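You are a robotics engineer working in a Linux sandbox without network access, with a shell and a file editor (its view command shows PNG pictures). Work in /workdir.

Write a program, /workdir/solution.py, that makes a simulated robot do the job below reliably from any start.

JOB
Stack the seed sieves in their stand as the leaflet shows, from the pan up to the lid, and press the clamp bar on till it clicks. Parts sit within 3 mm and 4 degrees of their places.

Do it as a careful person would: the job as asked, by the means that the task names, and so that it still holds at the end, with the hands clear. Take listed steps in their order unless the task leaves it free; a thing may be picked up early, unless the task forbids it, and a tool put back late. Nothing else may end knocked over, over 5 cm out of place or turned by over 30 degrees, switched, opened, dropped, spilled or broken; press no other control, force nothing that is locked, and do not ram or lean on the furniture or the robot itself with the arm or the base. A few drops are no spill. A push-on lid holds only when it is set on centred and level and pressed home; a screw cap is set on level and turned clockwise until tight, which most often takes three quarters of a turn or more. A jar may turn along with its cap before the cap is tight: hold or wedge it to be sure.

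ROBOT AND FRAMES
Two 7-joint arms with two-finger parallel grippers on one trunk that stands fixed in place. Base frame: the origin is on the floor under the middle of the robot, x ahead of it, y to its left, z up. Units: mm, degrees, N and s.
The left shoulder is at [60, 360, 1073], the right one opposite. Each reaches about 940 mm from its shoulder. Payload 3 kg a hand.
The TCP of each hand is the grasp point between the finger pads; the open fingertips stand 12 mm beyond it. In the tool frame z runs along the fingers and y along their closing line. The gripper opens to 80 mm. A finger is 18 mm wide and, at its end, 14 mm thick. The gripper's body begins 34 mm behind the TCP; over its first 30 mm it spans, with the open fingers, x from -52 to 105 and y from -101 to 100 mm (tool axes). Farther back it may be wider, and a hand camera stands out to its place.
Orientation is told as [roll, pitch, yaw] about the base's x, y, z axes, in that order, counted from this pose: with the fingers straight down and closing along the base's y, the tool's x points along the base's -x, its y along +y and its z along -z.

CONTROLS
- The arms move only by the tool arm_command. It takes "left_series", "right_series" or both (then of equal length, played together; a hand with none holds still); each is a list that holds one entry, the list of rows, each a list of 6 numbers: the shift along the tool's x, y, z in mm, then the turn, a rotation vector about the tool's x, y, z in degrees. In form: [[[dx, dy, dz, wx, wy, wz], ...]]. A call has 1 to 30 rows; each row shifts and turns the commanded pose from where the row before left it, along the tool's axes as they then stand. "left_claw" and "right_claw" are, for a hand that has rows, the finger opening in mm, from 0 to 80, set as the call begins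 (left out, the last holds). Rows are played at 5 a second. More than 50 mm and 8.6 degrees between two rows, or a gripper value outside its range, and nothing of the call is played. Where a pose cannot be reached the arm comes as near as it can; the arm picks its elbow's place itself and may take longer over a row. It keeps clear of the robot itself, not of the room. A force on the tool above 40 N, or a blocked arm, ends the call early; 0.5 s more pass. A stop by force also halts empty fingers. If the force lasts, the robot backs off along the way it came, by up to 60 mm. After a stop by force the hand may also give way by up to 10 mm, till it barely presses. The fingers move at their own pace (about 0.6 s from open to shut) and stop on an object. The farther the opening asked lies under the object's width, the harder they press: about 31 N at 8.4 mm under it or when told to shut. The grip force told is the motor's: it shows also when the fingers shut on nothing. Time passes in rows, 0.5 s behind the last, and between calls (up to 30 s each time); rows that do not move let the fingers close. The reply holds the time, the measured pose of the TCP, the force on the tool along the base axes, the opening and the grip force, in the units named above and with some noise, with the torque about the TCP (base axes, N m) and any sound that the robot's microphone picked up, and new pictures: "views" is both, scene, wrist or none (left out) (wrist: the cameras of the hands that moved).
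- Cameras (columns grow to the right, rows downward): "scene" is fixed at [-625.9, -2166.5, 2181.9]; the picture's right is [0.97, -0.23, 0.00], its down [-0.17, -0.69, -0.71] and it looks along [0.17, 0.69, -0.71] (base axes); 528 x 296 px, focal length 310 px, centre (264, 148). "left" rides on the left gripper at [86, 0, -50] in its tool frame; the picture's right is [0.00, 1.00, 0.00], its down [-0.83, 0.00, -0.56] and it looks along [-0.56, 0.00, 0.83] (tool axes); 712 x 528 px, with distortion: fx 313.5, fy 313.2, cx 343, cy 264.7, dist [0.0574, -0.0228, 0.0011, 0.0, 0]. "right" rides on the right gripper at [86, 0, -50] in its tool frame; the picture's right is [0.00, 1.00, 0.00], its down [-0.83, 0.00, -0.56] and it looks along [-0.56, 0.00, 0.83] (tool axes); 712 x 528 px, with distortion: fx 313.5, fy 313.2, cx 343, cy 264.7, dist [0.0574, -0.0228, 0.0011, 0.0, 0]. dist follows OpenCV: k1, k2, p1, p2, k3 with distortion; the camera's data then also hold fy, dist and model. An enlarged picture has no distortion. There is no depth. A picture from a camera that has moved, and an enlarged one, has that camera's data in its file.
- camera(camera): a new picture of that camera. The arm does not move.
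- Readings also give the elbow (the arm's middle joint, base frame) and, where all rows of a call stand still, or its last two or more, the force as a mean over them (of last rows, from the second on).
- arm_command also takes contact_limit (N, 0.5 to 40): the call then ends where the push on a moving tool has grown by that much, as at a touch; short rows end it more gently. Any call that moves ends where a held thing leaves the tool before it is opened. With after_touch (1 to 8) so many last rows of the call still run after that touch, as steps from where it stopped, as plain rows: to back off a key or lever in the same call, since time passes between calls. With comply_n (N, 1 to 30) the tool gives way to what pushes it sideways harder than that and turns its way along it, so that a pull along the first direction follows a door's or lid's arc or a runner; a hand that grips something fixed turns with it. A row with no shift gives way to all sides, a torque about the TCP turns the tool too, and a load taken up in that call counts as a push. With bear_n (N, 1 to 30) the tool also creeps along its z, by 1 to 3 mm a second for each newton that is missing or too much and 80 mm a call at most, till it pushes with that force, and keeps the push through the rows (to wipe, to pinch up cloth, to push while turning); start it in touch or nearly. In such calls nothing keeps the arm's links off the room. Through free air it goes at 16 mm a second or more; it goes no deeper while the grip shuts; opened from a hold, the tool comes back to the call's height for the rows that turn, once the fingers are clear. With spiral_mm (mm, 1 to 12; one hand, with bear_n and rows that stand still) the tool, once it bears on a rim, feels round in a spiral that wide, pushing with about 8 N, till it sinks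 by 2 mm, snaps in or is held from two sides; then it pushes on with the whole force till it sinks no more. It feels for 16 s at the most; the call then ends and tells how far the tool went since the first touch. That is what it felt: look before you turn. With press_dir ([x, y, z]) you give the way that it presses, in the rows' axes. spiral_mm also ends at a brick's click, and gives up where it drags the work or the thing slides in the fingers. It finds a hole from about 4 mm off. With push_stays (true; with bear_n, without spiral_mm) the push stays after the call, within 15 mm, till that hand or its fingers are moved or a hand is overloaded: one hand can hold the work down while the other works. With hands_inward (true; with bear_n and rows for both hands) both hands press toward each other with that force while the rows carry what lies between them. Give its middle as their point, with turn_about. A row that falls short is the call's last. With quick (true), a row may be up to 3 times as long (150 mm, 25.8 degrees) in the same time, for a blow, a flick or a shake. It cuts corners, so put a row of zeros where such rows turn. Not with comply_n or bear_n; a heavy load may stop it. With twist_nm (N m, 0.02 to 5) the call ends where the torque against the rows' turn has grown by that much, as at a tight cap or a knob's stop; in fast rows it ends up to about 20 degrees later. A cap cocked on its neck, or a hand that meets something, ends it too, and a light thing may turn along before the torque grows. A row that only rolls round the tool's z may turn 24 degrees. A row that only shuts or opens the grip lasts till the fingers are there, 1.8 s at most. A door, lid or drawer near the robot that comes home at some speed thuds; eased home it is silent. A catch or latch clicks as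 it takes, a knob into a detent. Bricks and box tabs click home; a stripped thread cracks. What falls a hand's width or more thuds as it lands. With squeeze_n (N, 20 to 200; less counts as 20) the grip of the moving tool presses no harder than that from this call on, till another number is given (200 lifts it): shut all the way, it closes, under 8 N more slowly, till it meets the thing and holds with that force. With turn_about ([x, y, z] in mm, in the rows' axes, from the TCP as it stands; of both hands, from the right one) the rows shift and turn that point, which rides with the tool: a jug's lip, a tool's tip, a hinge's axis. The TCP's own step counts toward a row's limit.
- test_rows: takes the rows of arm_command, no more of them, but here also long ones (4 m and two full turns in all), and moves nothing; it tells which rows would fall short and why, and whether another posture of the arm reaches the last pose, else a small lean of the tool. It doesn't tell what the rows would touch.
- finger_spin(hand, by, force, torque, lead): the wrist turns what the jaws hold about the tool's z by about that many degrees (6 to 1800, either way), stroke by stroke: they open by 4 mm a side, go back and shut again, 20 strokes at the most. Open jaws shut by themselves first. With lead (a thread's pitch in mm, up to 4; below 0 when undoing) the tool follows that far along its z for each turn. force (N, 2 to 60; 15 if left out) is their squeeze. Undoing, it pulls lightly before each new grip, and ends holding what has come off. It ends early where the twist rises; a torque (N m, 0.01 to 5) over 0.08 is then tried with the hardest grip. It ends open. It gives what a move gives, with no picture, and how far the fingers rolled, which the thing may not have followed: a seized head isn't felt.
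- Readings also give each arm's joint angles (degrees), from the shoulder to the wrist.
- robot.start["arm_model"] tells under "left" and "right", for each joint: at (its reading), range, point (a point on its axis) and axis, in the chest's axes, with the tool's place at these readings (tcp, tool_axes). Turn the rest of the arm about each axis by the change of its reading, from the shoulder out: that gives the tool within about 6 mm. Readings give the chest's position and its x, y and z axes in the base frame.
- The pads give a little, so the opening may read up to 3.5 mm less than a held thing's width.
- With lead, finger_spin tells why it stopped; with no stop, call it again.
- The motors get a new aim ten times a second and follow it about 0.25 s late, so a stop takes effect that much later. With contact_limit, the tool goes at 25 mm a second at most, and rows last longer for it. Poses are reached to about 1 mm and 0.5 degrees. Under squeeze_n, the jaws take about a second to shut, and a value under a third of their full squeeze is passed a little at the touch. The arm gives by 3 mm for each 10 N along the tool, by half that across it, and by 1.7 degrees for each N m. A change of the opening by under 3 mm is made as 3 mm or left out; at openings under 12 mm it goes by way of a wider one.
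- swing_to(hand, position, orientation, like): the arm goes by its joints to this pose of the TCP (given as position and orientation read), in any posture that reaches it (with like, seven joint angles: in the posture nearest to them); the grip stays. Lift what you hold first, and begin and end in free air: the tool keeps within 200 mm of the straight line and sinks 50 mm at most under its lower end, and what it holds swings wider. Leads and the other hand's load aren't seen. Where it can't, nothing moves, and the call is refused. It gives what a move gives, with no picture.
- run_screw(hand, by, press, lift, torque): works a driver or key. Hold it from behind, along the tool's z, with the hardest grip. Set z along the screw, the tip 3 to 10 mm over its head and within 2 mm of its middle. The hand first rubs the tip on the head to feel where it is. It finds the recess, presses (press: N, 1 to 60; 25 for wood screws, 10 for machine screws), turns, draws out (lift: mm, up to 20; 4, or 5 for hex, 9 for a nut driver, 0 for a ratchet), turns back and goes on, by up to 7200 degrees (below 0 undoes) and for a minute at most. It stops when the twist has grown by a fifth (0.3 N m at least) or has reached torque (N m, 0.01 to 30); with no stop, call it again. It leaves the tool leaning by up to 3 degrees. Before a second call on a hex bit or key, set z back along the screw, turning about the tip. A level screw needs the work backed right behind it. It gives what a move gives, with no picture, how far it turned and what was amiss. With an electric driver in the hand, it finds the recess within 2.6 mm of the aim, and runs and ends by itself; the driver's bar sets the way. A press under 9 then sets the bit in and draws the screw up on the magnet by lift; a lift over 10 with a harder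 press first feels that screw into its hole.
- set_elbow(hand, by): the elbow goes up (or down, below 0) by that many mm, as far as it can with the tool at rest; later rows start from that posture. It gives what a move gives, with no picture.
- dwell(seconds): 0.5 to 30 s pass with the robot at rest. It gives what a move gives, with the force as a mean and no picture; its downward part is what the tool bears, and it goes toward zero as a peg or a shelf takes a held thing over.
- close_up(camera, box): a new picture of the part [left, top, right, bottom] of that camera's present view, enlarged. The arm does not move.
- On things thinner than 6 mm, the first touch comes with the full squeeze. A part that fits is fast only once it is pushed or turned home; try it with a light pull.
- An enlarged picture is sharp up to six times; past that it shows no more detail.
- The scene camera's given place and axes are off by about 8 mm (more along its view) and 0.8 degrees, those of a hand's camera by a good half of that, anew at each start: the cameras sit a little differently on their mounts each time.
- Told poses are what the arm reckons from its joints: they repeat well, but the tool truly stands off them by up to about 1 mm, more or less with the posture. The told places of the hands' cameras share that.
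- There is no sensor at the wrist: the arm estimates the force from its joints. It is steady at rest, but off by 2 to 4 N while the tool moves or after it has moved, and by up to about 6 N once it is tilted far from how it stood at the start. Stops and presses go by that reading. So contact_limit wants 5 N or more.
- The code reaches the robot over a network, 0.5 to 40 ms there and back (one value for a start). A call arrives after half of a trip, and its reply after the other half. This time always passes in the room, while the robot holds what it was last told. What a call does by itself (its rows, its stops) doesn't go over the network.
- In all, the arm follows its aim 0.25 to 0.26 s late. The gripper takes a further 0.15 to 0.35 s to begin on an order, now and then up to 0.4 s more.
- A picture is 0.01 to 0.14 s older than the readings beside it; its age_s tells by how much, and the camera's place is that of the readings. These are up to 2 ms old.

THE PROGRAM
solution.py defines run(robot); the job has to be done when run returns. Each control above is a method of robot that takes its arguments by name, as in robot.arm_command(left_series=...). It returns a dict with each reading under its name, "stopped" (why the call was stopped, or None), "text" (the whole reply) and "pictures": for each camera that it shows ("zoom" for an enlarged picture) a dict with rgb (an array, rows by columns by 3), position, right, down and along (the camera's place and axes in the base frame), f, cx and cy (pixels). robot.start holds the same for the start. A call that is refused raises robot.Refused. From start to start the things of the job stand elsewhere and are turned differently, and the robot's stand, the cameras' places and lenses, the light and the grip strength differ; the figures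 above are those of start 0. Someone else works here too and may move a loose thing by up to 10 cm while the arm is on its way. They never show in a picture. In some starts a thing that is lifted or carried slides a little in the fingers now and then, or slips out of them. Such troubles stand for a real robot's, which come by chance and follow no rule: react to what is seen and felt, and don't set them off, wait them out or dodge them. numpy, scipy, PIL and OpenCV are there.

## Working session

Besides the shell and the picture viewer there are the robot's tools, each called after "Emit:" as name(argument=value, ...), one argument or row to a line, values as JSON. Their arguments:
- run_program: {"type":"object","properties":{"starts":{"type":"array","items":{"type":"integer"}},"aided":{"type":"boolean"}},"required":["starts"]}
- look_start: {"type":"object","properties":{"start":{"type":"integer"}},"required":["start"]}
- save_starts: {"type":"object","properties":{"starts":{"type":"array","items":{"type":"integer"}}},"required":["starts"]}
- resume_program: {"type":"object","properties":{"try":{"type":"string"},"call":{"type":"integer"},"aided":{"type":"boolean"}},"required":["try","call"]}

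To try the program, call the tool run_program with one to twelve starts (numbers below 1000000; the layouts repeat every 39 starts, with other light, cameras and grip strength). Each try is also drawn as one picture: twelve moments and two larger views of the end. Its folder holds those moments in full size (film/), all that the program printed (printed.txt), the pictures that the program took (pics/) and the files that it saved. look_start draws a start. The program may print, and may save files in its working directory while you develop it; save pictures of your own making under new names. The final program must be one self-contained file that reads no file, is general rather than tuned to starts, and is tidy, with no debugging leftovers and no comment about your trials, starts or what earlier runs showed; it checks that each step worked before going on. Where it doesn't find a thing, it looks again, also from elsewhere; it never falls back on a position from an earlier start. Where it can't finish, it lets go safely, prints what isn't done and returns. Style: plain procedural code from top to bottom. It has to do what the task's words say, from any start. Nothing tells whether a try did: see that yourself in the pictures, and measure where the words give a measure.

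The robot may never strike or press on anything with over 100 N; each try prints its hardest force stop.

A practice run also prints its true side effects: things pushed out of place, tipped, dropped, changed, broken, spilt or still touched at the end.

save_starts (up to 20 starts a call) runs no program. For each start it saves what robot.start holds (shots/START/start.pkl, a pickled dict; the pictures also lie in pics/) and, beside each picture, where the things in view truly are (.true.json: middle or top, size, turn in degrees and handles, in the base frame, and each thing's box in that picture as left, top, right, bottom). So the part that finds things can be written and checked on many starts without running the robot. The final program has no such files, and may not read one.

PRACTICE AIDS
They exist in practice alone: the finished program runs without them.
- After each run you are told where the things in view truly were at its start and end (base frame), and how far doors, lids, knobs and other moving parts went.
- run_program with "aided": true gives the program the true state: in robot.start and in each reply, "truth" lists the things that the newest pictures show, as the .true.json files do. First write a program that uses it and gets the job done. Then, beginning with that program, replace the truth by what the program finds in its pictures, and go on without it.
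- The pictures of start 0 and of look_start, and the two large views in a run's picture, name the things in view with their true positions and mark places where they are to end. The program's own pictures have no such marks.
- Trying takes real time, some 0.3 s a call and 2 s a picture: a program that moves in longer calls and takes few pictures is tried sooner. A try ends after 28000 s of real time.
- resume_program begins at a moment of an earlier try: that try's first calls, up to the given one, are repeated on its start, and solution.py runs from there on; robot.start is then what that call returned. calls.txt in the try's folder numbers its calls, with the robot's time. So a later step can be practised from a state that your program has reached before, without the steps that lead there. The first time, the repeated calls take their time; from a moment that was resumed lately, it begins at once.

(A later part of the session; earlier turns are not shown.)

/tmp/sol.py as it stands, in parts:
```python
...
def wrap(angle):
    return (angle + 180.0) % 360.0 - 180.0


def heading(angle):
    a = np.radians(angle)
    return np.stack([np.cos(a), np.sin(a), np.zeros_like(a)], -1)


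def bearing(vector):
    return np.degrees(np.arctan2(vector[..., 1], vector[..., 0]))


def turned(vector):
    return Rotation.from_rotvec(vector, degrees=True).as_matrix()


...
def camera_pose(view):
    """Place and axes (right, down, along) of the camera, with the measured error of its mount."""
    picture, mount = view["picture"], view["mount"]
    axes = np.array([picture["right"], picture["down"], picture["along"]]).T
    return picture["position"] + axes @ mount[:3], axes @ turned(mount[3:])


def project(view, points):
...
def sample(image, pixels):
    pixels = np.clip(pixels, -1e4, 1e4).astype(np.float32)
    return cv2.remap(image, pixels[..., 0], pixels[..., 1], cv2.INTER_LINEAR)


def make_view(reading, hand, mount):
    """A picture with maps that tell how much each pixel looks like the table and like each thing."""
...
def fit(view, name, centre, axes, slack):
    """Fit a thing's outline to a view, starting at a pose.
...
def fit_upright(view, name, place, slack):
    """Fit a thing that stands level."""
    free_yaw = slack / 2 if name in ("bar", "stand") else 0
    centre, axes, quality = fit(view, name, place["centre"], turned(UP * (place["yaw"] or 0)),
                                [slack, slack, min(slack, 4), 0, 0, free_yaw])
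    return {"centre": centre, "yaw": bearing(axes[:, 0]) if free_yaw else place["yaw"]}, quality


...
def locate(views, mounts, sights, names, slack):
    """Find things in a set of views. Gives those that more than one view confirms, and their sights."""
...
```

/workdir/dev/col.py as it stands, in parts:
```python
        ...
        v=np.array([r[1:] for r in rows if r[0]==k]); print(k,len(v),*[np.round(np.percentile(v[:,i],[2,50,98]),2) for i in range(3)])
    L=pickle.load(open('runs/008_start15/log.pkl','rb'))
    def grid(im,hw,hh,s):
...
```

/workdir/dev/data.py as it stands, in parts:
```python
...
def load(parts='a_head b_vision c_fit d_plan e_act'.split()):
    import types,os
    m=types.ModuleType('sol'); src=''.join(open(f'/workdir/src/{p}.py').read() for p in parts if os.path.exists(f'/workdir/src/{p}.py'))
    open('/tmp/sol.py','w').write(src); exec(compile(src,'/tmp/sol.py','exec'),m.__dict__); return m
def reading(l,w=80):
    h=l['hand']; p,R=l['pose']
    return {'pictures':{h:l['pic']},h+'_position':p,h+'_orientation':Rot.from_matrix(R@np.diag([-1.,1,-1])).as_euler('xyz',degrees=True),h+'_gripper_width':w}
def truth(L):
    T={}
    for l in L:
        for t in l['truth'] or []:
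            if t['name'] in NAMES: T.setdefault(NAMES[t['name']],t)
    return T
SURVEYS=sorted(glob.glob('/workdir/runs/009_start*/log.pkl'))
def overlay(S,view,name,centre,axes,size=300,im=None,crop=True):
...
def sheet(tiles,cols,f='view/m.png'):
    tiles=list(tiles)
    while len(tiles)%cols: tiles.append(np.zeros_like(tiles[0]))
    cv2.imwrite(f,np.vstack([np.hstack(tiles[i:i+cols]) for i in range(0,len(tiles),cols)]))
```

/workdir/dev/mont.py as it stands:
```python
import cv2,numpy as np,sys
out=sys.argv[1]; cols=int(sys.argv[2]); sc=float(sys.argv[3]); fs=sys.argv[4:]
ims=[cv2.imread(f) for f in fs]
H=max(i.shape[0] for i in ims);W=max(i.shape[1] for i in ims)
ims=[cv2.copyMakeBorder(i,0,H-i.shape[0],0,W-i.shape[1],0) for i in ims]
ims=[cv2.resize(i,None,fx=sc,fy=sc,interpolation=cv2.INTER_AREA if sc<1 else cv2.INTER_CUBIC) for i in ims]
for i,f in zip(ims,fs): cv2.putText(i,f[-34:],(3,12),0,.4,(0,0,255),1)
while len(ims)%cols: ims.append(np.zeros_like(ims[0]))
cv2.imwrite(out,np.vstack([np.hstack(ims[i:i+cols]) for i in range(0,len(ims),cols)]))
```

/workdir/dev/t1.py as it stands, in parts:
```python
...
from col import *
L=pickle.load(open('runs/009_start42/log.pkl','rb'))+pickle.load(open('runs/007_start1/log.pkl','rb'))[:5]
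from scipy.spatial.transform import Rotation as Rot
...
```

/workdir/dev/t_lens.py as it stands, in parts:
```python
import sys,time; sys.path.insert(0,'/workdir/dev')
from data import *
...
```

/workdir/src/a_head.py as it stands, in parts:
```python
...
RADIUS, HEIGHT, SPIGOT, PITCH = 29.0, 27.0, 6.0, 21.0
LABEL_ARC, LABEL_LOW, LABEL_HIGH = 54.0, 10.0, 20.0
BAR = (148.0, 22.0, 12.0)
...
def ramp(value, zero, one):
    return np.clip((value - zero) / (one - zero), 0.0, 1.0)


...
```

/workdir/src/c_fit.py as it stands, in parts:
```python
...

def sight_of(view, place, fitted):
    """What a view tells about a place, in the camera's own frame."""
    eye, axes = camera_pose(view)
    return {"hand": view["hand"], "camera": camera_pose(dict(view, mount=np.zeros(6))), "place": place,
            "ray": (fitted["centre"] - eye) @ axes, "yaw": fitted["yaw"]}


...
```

```bash
cd /workdir; cat > dev/t_bias.py <<'EOF'
import sys,time; sys.path.insert(0,'/workdir/dev')
from data import *
from scipy.optimize import least_squares
S=load(); tiles=[]; np.set_printoptions(precision=2,suppress=True,linewidth=200); A=[]
for f in SURVEYS:
    L=pickle.load(open(f,'rb')); T=truth(L); M={h:np.zeros(6) for h in S.SIDE}
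    V=[S.make_view(reading(l),l['hand'],M[l['hand']]) for l in L]
    S.locate(V[2:],M,[],S.STACK,12)
    for h in M:
        O=[]
        for v in V:
            if v['hand']!=h: continue
            for n in S.PARTS+['stand']:
                c=np.array(T[n]['centre'][:2]+[740.])
                pl,q=S.fit_upright(v,n,dict(centre=c,yaw=T[n]['yaw'] if n in('bar','stand') else None),5)
                if q>.75: O.append((v,c+[0,0,15],S.project(v,pl['centre']+[0,0,15]),n))
        res=lambda x:np.concatenate([S.project(dict(v,mount=x),c)-px for v,c,px,n in O])
        r=least_squares(res,np.zeros(6))
        for (v,c,px,n),e in zip(O,r.fun.reshape(-1,2)):
            eye=S.camera_pose(v)[0]; d=c-eye; u=S.project(v,c+d*[1,1,0]*.01)-S.project(v,c); u/=np.linalg.norm(u)
            A.append((n,np.degrees(np.arctan2(np.hypot(*d[:2]),-d[2])),-e@u,e@[u[1],-u[0]]))
for n in S.PARTS+['stand']:
    a=np.array([x[1:] for x in A if x[0]==n]); o=[]
    for lo,hi in((0,15),(15,30),(30,42),(42,70)):
        b=a[(a[:,0]>=lo)&(a[:,0]<hi)]; o.append(f"{len(b):3d} {b[:,1].mean():5.2f}±{b[:,1].std():.2f} t{b[:,2].std():.2f}" if len(b) else '-')
    print(f'{n:7s}',' | '.join(o))
EOF
python3 dev/t_bias.py
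cat > dev/t_close.py <<'EOF'
import sys,time; sys.path.insert(0,'/workdir/dev')
from data import *
S=load(); tiles=[]; np.set_printoptions(precision=2,suppress=True,linewidth=200)
def one(L,T,M,i,n,w,c=None,slack=None,yaw=None):
    l=L[i]; v=S.make_view(reading(l,w),l['hand'],M); 
    c=np.array(T[n]['centre'][:2]+[740.]) if c is None else np.array(c,float)
    yaw=T[n]['yaw'] if yaw is None else yaw
    ce,ax,q=S.fit(v,n,c,S.turned(S.UP*yaw),slack or [5,5,4,0,0,2 if n in('bar','stand') else 0])
    print(i,l['tag'],n,ce-c,Rot.from_matrix(S.turned(S.UP*yaw).T@ax).as_rotvec(degrees=True),round(q,2))
    im=overlay(S,v,n,ce,ax,380); cv2.putText(im,f'{i} {n} {q:.2f}',(2,14),0,.5,(0,255,255)); tiles.append(im)
def ty(l): return S.bearing(-l['pose'][1][:,0])
L=pickle.load(open('runs/007_start1/log.pkl','rb')); T=truth(L); M=np.zeros(6); H=[4,2,4,0,6,0]
one(L,T,M,1,'pan',80); one(L,T,M,8,'blue',80); one(L,T,M,8,'lid',80);one(L,T,M,8,'green',80)
one(L,T,M,4,'pan',57,L[4]['pose'][0]-[0,0,22],H,ty(L[4])); one(L,T,M,4,'stand',57)
one(L,T,M,10,'blue',57,L[10]['pose'][0]-[0,0,22],H,ty(L[10])); one(L,T,M,10,'pan',57,[525,-7,754]); one(L,T,M,13,'blue',72,[525,-7,775])
one(L,T,M,3,'stand',57)
L=pickle.load(open('runs/008_start15/log.pkl','rb')); T=truth(L)
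one(L,T,M,5,'lid',80); one(L,T,M,11,'bar',80); one(L,T,M,14,'bar',21,L[14]['pose'][0]-[0,0,14],[5,1,3,0,4,1],ty(L[14]));one(L,T,M,1,'stand',80);one(L,T,M,15,'stand',21)
sheet(tiles,5)
EOF
python3 dev/t_close.py
```

```text
pan       9  0.22±0.67 t0.57 |  21  0.59±0.41 t0.59 |  29  0.75±0.49 t0.43 |  13  0.85±0.55 t0.32
blue      8 -0.30±0.61 t0.56 |  28 -0.46±0.60 t0.55 |  32 -0.51±0.38 t0.48 |  19 -0.81±0.43 t0.43
green    10 -0.58±0.70 t0.59 |  18 -0.41±1.02 t0.43 |  24 -0.57±0.58 t0.54 |  16 -0.80±0.70 t0.42
yellow   11  0.08±0.73 t0.44 |  17  0.38±0.77 t0.51 |  18  0.01±0.62 t0.43 |  42  0.02±0.44 t0.46
orange    6  0.42±0.38 t0.65 |  21 -0.02±0.46 t0.65 |  39 -0.16±0.51 t0.49 |  14 -0.52±0.32 t0.46
red       8  0.12±0.51 t0.69 |  23 -0.03±0.51 t0.61 |  31 -0.29±0.51 t0.53 |  22 -0.29±0.52 t0.37
lid       7 -0.21±0.74 t0.37 |  23  0.09±0.60 t0.50 |  27  0.47±0.74 t0.56 |  21  0.89±0.77 t0.37
bar       6 -0.04±0.57 t0.32 |  27  0.11±0.46 t0.51 |  23  0.14±0.58 t0.42 |  10  0.38±0.52 t0.38
stand     6  0.25±0.45 t0.39 |  29  0.12±0.42 t0.37 |  28 -0.02±0.47 t0.43 |  13  0.18±0.37 t0.36
1 above seed pan pan [ 0.63 -3.27  1.17] [-0. -0.  0.] 0.95
8 above blue sieve blue [ 2.14 -2.77  1.25] [ 0. -0.  0.] 0.93
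8 above blue sieve lid [ 1.83 -3.66  2.04] [ 0. -0. -0.] 0.82
8 above blue sieve green [ 1.38 -2.02  1.77] [ 0. -0.  0.] 0.87
4 pan low pan [ 0.92 -3.62  2.45] [ 0.   -0.27  0.  ] 0.85
4 pan low stand [ 2.16 -3.28  2.52] [ 0.  -0.   0.1] 0.52
10 blue low blue [ 2.05 -3.26  2.21] [ 0.    0.18 -0.  ] 0.92
10 blue low pan [ 1.71 -3.53  1.81] [-0. -0. -0.] 0.42
13 blue done blue [ 1.62 -4.9   0.3 ] [-0.  0. -0.] 1.0
3 pan high stand [ 2.2  -3.19 -4.15] [ 0.    0.   -0.25] 0.93
5 above sieve lid lid [-0.49  2.18 -1.21] [-0.  0.  0.] 0.95
11 above clamp bar bar [-0.83  2.57 -1.92] [ 0.   -0.   -0.15] 0.9
14 bar high bar [-1.23  1.96 -1.24] [ 0.    0.11 -0.14] 0.83
1 side stand [-1.99  2.39 -5.67] [0.   0.   0.24] 0.86
15 bar low stand [ 0.13  1.34 -3.61] [0. 0. 0.] 0.38
```

View /workdir/view/m.png

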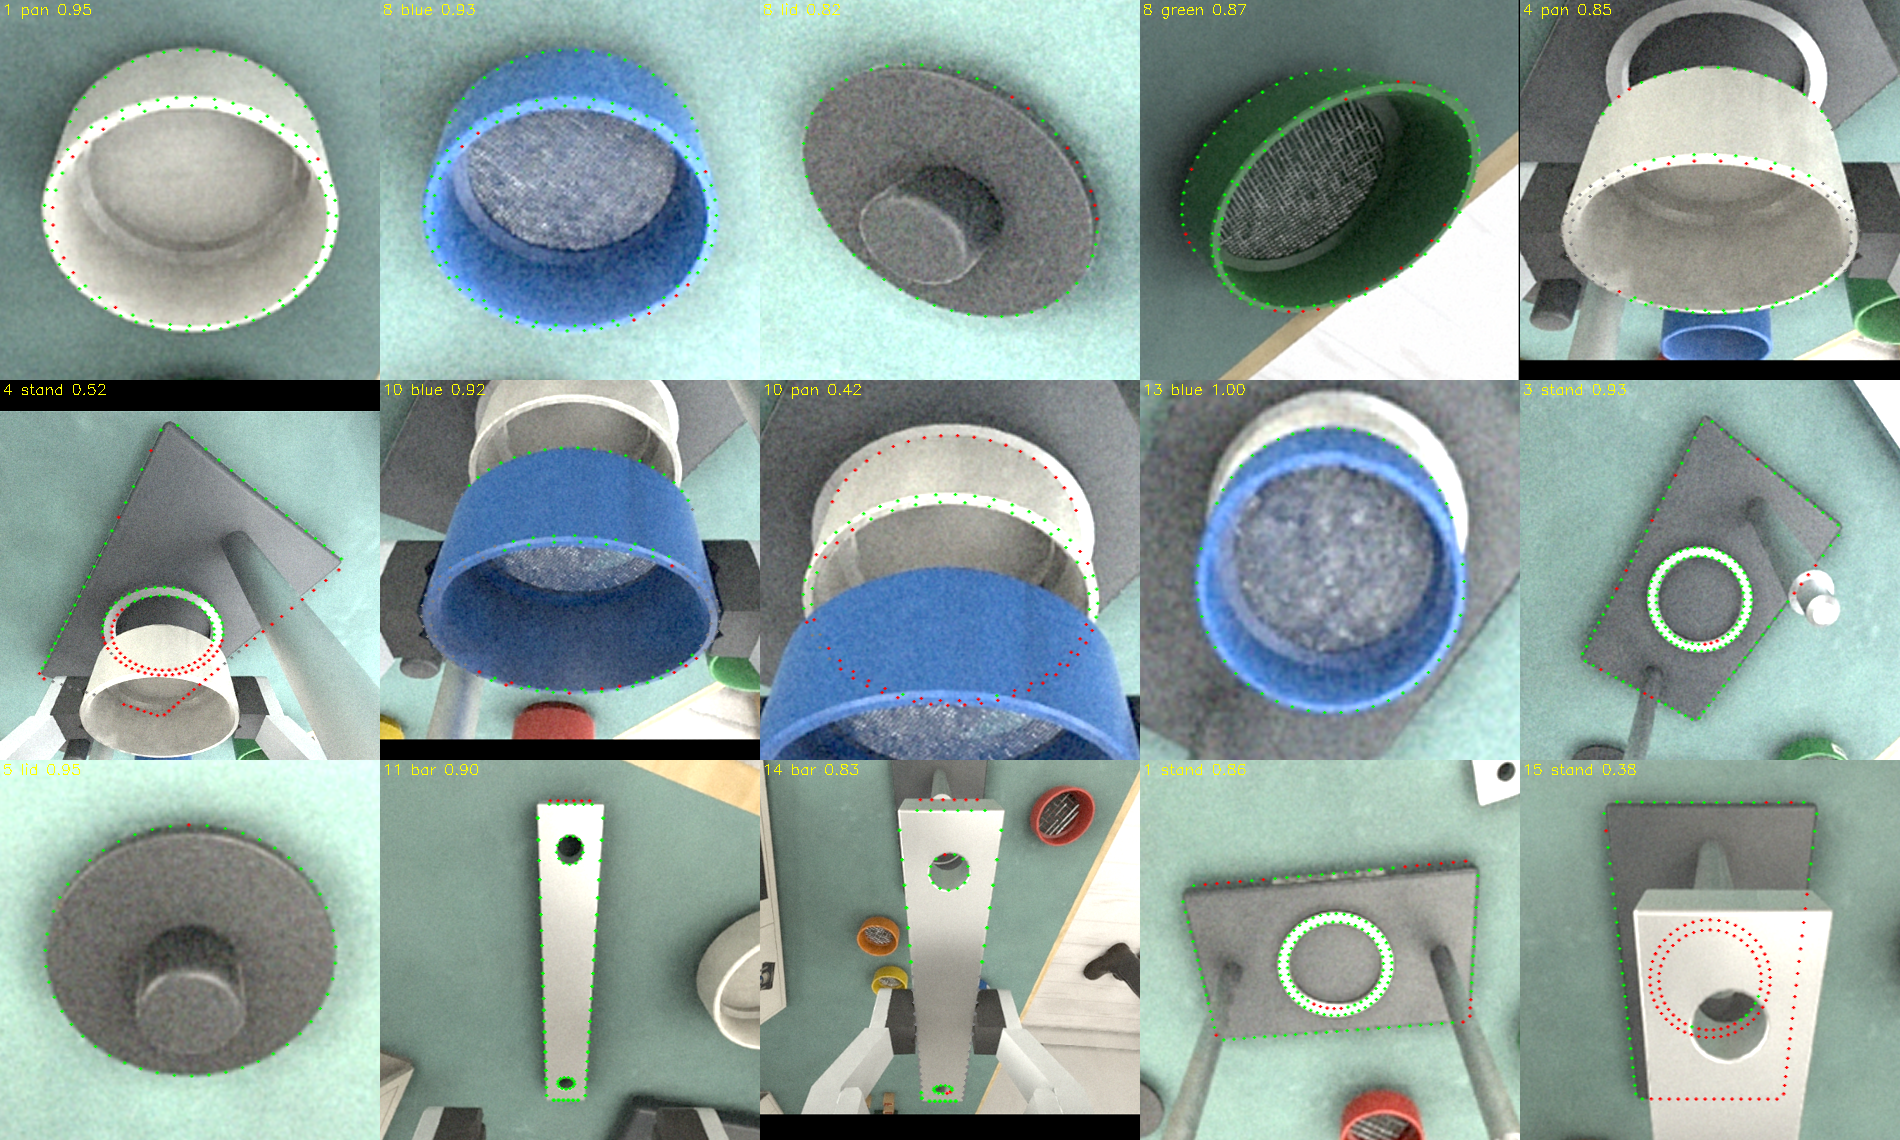

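```bash
cd /workdir; cat > dev/t_label.py <<'EOF'
import sys,time; sys.path.insert(0,'/workdir/dev')
from data import *
S=load(); tiles=[]; np.set_printoptions(precision=2,suppress=True,linewidth=200)
for f in ('runs/007_start1/log.pkl','runs/008_start15/log.pkl'):
    L=pickle.load(open(f,'rb')); T=truth(L)
    for i,l in enumerate(L):
        if 'dist' not in l['pic']: continue
        v=S.make_view(reading(l,70),l['hand'],np.zeros(6))
        for n in S.SIEVES:
            c=np.array(T[n]['centre'][:2]+[740.]); lab=T[n]['yaw']-90; eye=S.camera_pose(v)[0]-c
            if abs(S.wrap(S.bearing(eye)-lab))>55 or np.linalg.norm(eye)>300: continue
            pl,q=S.fit_upright(v,n,dict(centre=c,yaw=None),5)
            if q<.6: continue
            a,z=np.meshgrid(np.arange(-60,60,.25),np.arange(30,0,-.125))
            im=S.sample(v['picture']['rgb'],S.project(v,pl['centre']+S.heading(a+lab)*29+z[...,None]*S.UP))[...,::-1]
            im=(255*(im/255.)**.6).astype('u1')
            for k in(-30,-20,0,20,30): cv2.line(im,((k+60)*4,0),((k+60)*4,240),(0,0,255))
            for k in(6,10,20,27): cv2.line(im,(0,(30-k)*8),(480,(30-k)*8),(255,0,0))
            cv2.putText(im,f'{i} {n} d{np.linalg.norm(eye):.0f} {S.wrap(S.bearing(eye)-lab):.0f}',(2,14),0,.5,(0,255,255)); tiles.append(im)
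sheet(tiles[:16],4)
EOF
python3 dev/t_label.py
```

```text
(no output)
```

View /workdir/view/m.png

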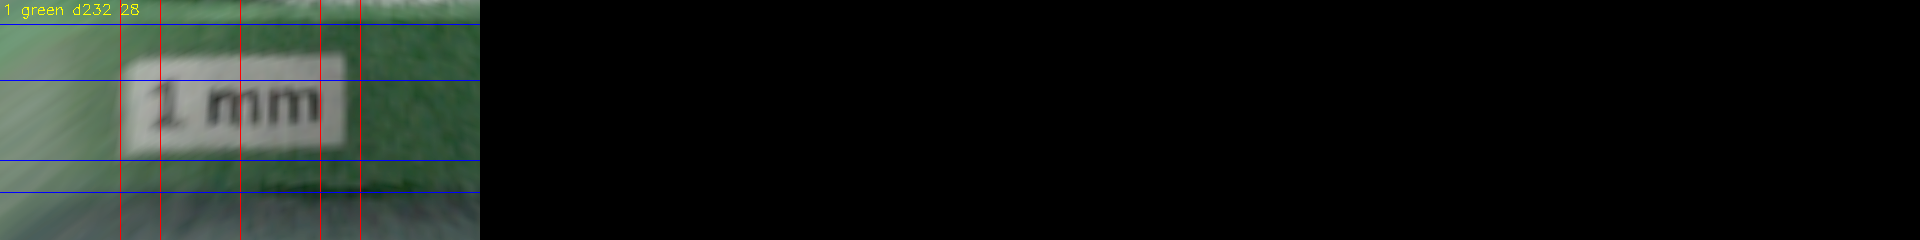

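```bash
cd /workdir; python3 - <<'EOF'
s=open('src/a_head.py').read()
s=s.replace("LABEL_ARC, LABEL_LOW, LABEL_HIGH = 54.0, 10.0, 20.0","LABEL_ARC = 54")
open('src/a_head.py','w').write(s)
s=open('src/c_fit.py').read()
s=s.replace('''def sight_of(view, place, fitted):''','''def wall_marks(view, name, centre, axes):
    """For each degree round a sieve's wall: above 0 where the view shows label, below 0 where bare wall."""
    out = heading(np.arange(360.0)) @ axes.T
    wall = centre + RADIUS * out[:, None] + np.array([15.0, 17.0, 19.5, 25.5])[:, None] * axes[:, 2]
    ray = camera_pose(view)[0] - wall[:, 1]
    detail = view["picture"]["f"] * np.sum(ray * out, axis=1) / np.sum(ray * ray, axis=1)
    own, grey, free = [sample(view["maps"][channel], project(view, wall)) for channel in (name, "grey", "free")]
    clear = ramp(own[:, 3], 0.1, 0.4) * free.min(1) * ramp(detail, 0.08, 0.2)
    return clear * detail ** 2 * np.mean((1 - own + grey) / 2 - own, axis=1, where=np.arange(4) < 3)


def label_of(marks):
    """The likeliest direction of the label, and how sharply one of its ends was seen."""
    def spread(width):
        return uniform_filter1d(marks, width, mode="wrap")

    middle = np.argmax(spread(LABEL_ARC + 1) + 0.02 * spread(2 * LABEL_ARC))
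    near = spread(9)
    ends = [min(near[(middle + side * (LABEL_ARC // 2 - 6)) % 360], -near[(middle + side * (LABEL_ARC // 2 + 6)) % 360])
            for side in (1, -1)]
    return float(middle), max(ends)


def sight_of(view, place, fitted):''')
open('src/c_fit.py','w').write(s)
s=open('src/a_head.py').read()
s=s.replace("from scipy.optimize import least_squares","from scipy.ndimage import uniform_filter1d")
open('src/a_head.py','w').write(s)
EOF
cat > dev/t_label2.py <<'EOF'
import sys,time; sys.path.insert(0,'/workdir/dev')
from data import *
S=load(); tiles=[]; np.set_printoptions(precision=1,suppress=True,linewidth=200)
for f in SURVEYS:
    L=pickle.load(open(f,'rb')); T=truth(L); M={h:np.zeros(6) for h in S.SIDE}
    V=[S.make_view(reading(l),l['hand'],M[l['hand']]) for l in L]; o=[]
    P,_=S.locate(V[2:],M,[],S.STACK,12)
    for n in S.SIEVES:
        m=np.zeros(360)
        for v in V[2:]:
            pl,q=S.fit_upright(v,n,P[n],3)
            if q>.6: m+=S.wall_marks(v,n,pl['centre'],np.eye(3))
        a,sh=S.label_of(m); o.append(f"{S.wrap(a-T[n]['yaw']+90):5.0f} ({sh:6.3f})")
    print(f[-10:-8],' | '.join(o))
EOF
python3 dev/t_label2.py; ls runs/007_start1/film
```

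```text
39     0 ( 0.082) |     0 ( 0.097) |     0 ( 0.257) |    -2 ( 0.059) |     0 ( 0.156)
42    25 (-0.000) |   -28 (-0.000) |    15 ( 0.000) |     2 ( 0.021) |    -1 ( 0.221)
47     0 ( 0.007) |     0 ( 0.000) |    -2 ( 0.011) |     0 ( 0.172) |     1 (-0.000)
49     0 ( 0.127) |     0 ( 0.005) |     2 ( 0.046) |     0 ( 0.226) |     0 ( 0.184)
52     0 ( 0.147) |     0 ( 0.059) |    -3 ( 0.073) |     1 ( 0.087) |     1 ( 0.320)
60     1 ( 0.074) |     0 ( 0.022) |     0 ( 0.250) |     0 ( 0.119) |     1 ( 0.319)
62    -1 ( 0.025) |    -1 ( 0.004) |     2 ( 0.016) |    -1 ( 0.172) |     1 ( 0.159)
64     1 ( 0.046) |   -44 (-0.000) |   -16 ( 0.000) |     0 ( 0.123) |     0 ( 0.104)
71     3 ( 0.005) |     0 ( 0.093) |     0 ( 0.110) |     1 ( 0.136) |     1 ( 0.214)
73    -2 ( 0.125) |     1 ( 0.145) |     0 ( 0.338) |     0 ( 0.106) |     0 ( 0.192)
75    -1 ( 0.206) |     0 ( 0.003) |    -2 ( 0.039) |    -1 ( 0.050) |     0 ( 0.173)
77     2 ( 0.004) |     2 ( 0.200) |     2 ( 0.132) |     0 ( 0.126) |    -1 ( 0.042)
00_0s.png
01_11s.png
02_22s.png
03_41s.png
04_52s.png
05_63s.png
06_71s.png
07_82s.png
08_87s.png
09_99s.png
10_106s.png
11_115s.png
```

```bash
cd /workdir; python3 dev/mont.py view/m.png 2 1.0 runs/007_start1/film/03_41s.png runs/007_start1/film/07_82s.png runs/009_start49/film/0[37]*.png; python3 -c "
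import cv2;print(cv2.imread('view/m.png').shape, cv2.imread('runs/007_start1/film/03_41s.png').shape)"
```

```text
(800, 1280, 3) (400, 640, 3)
```

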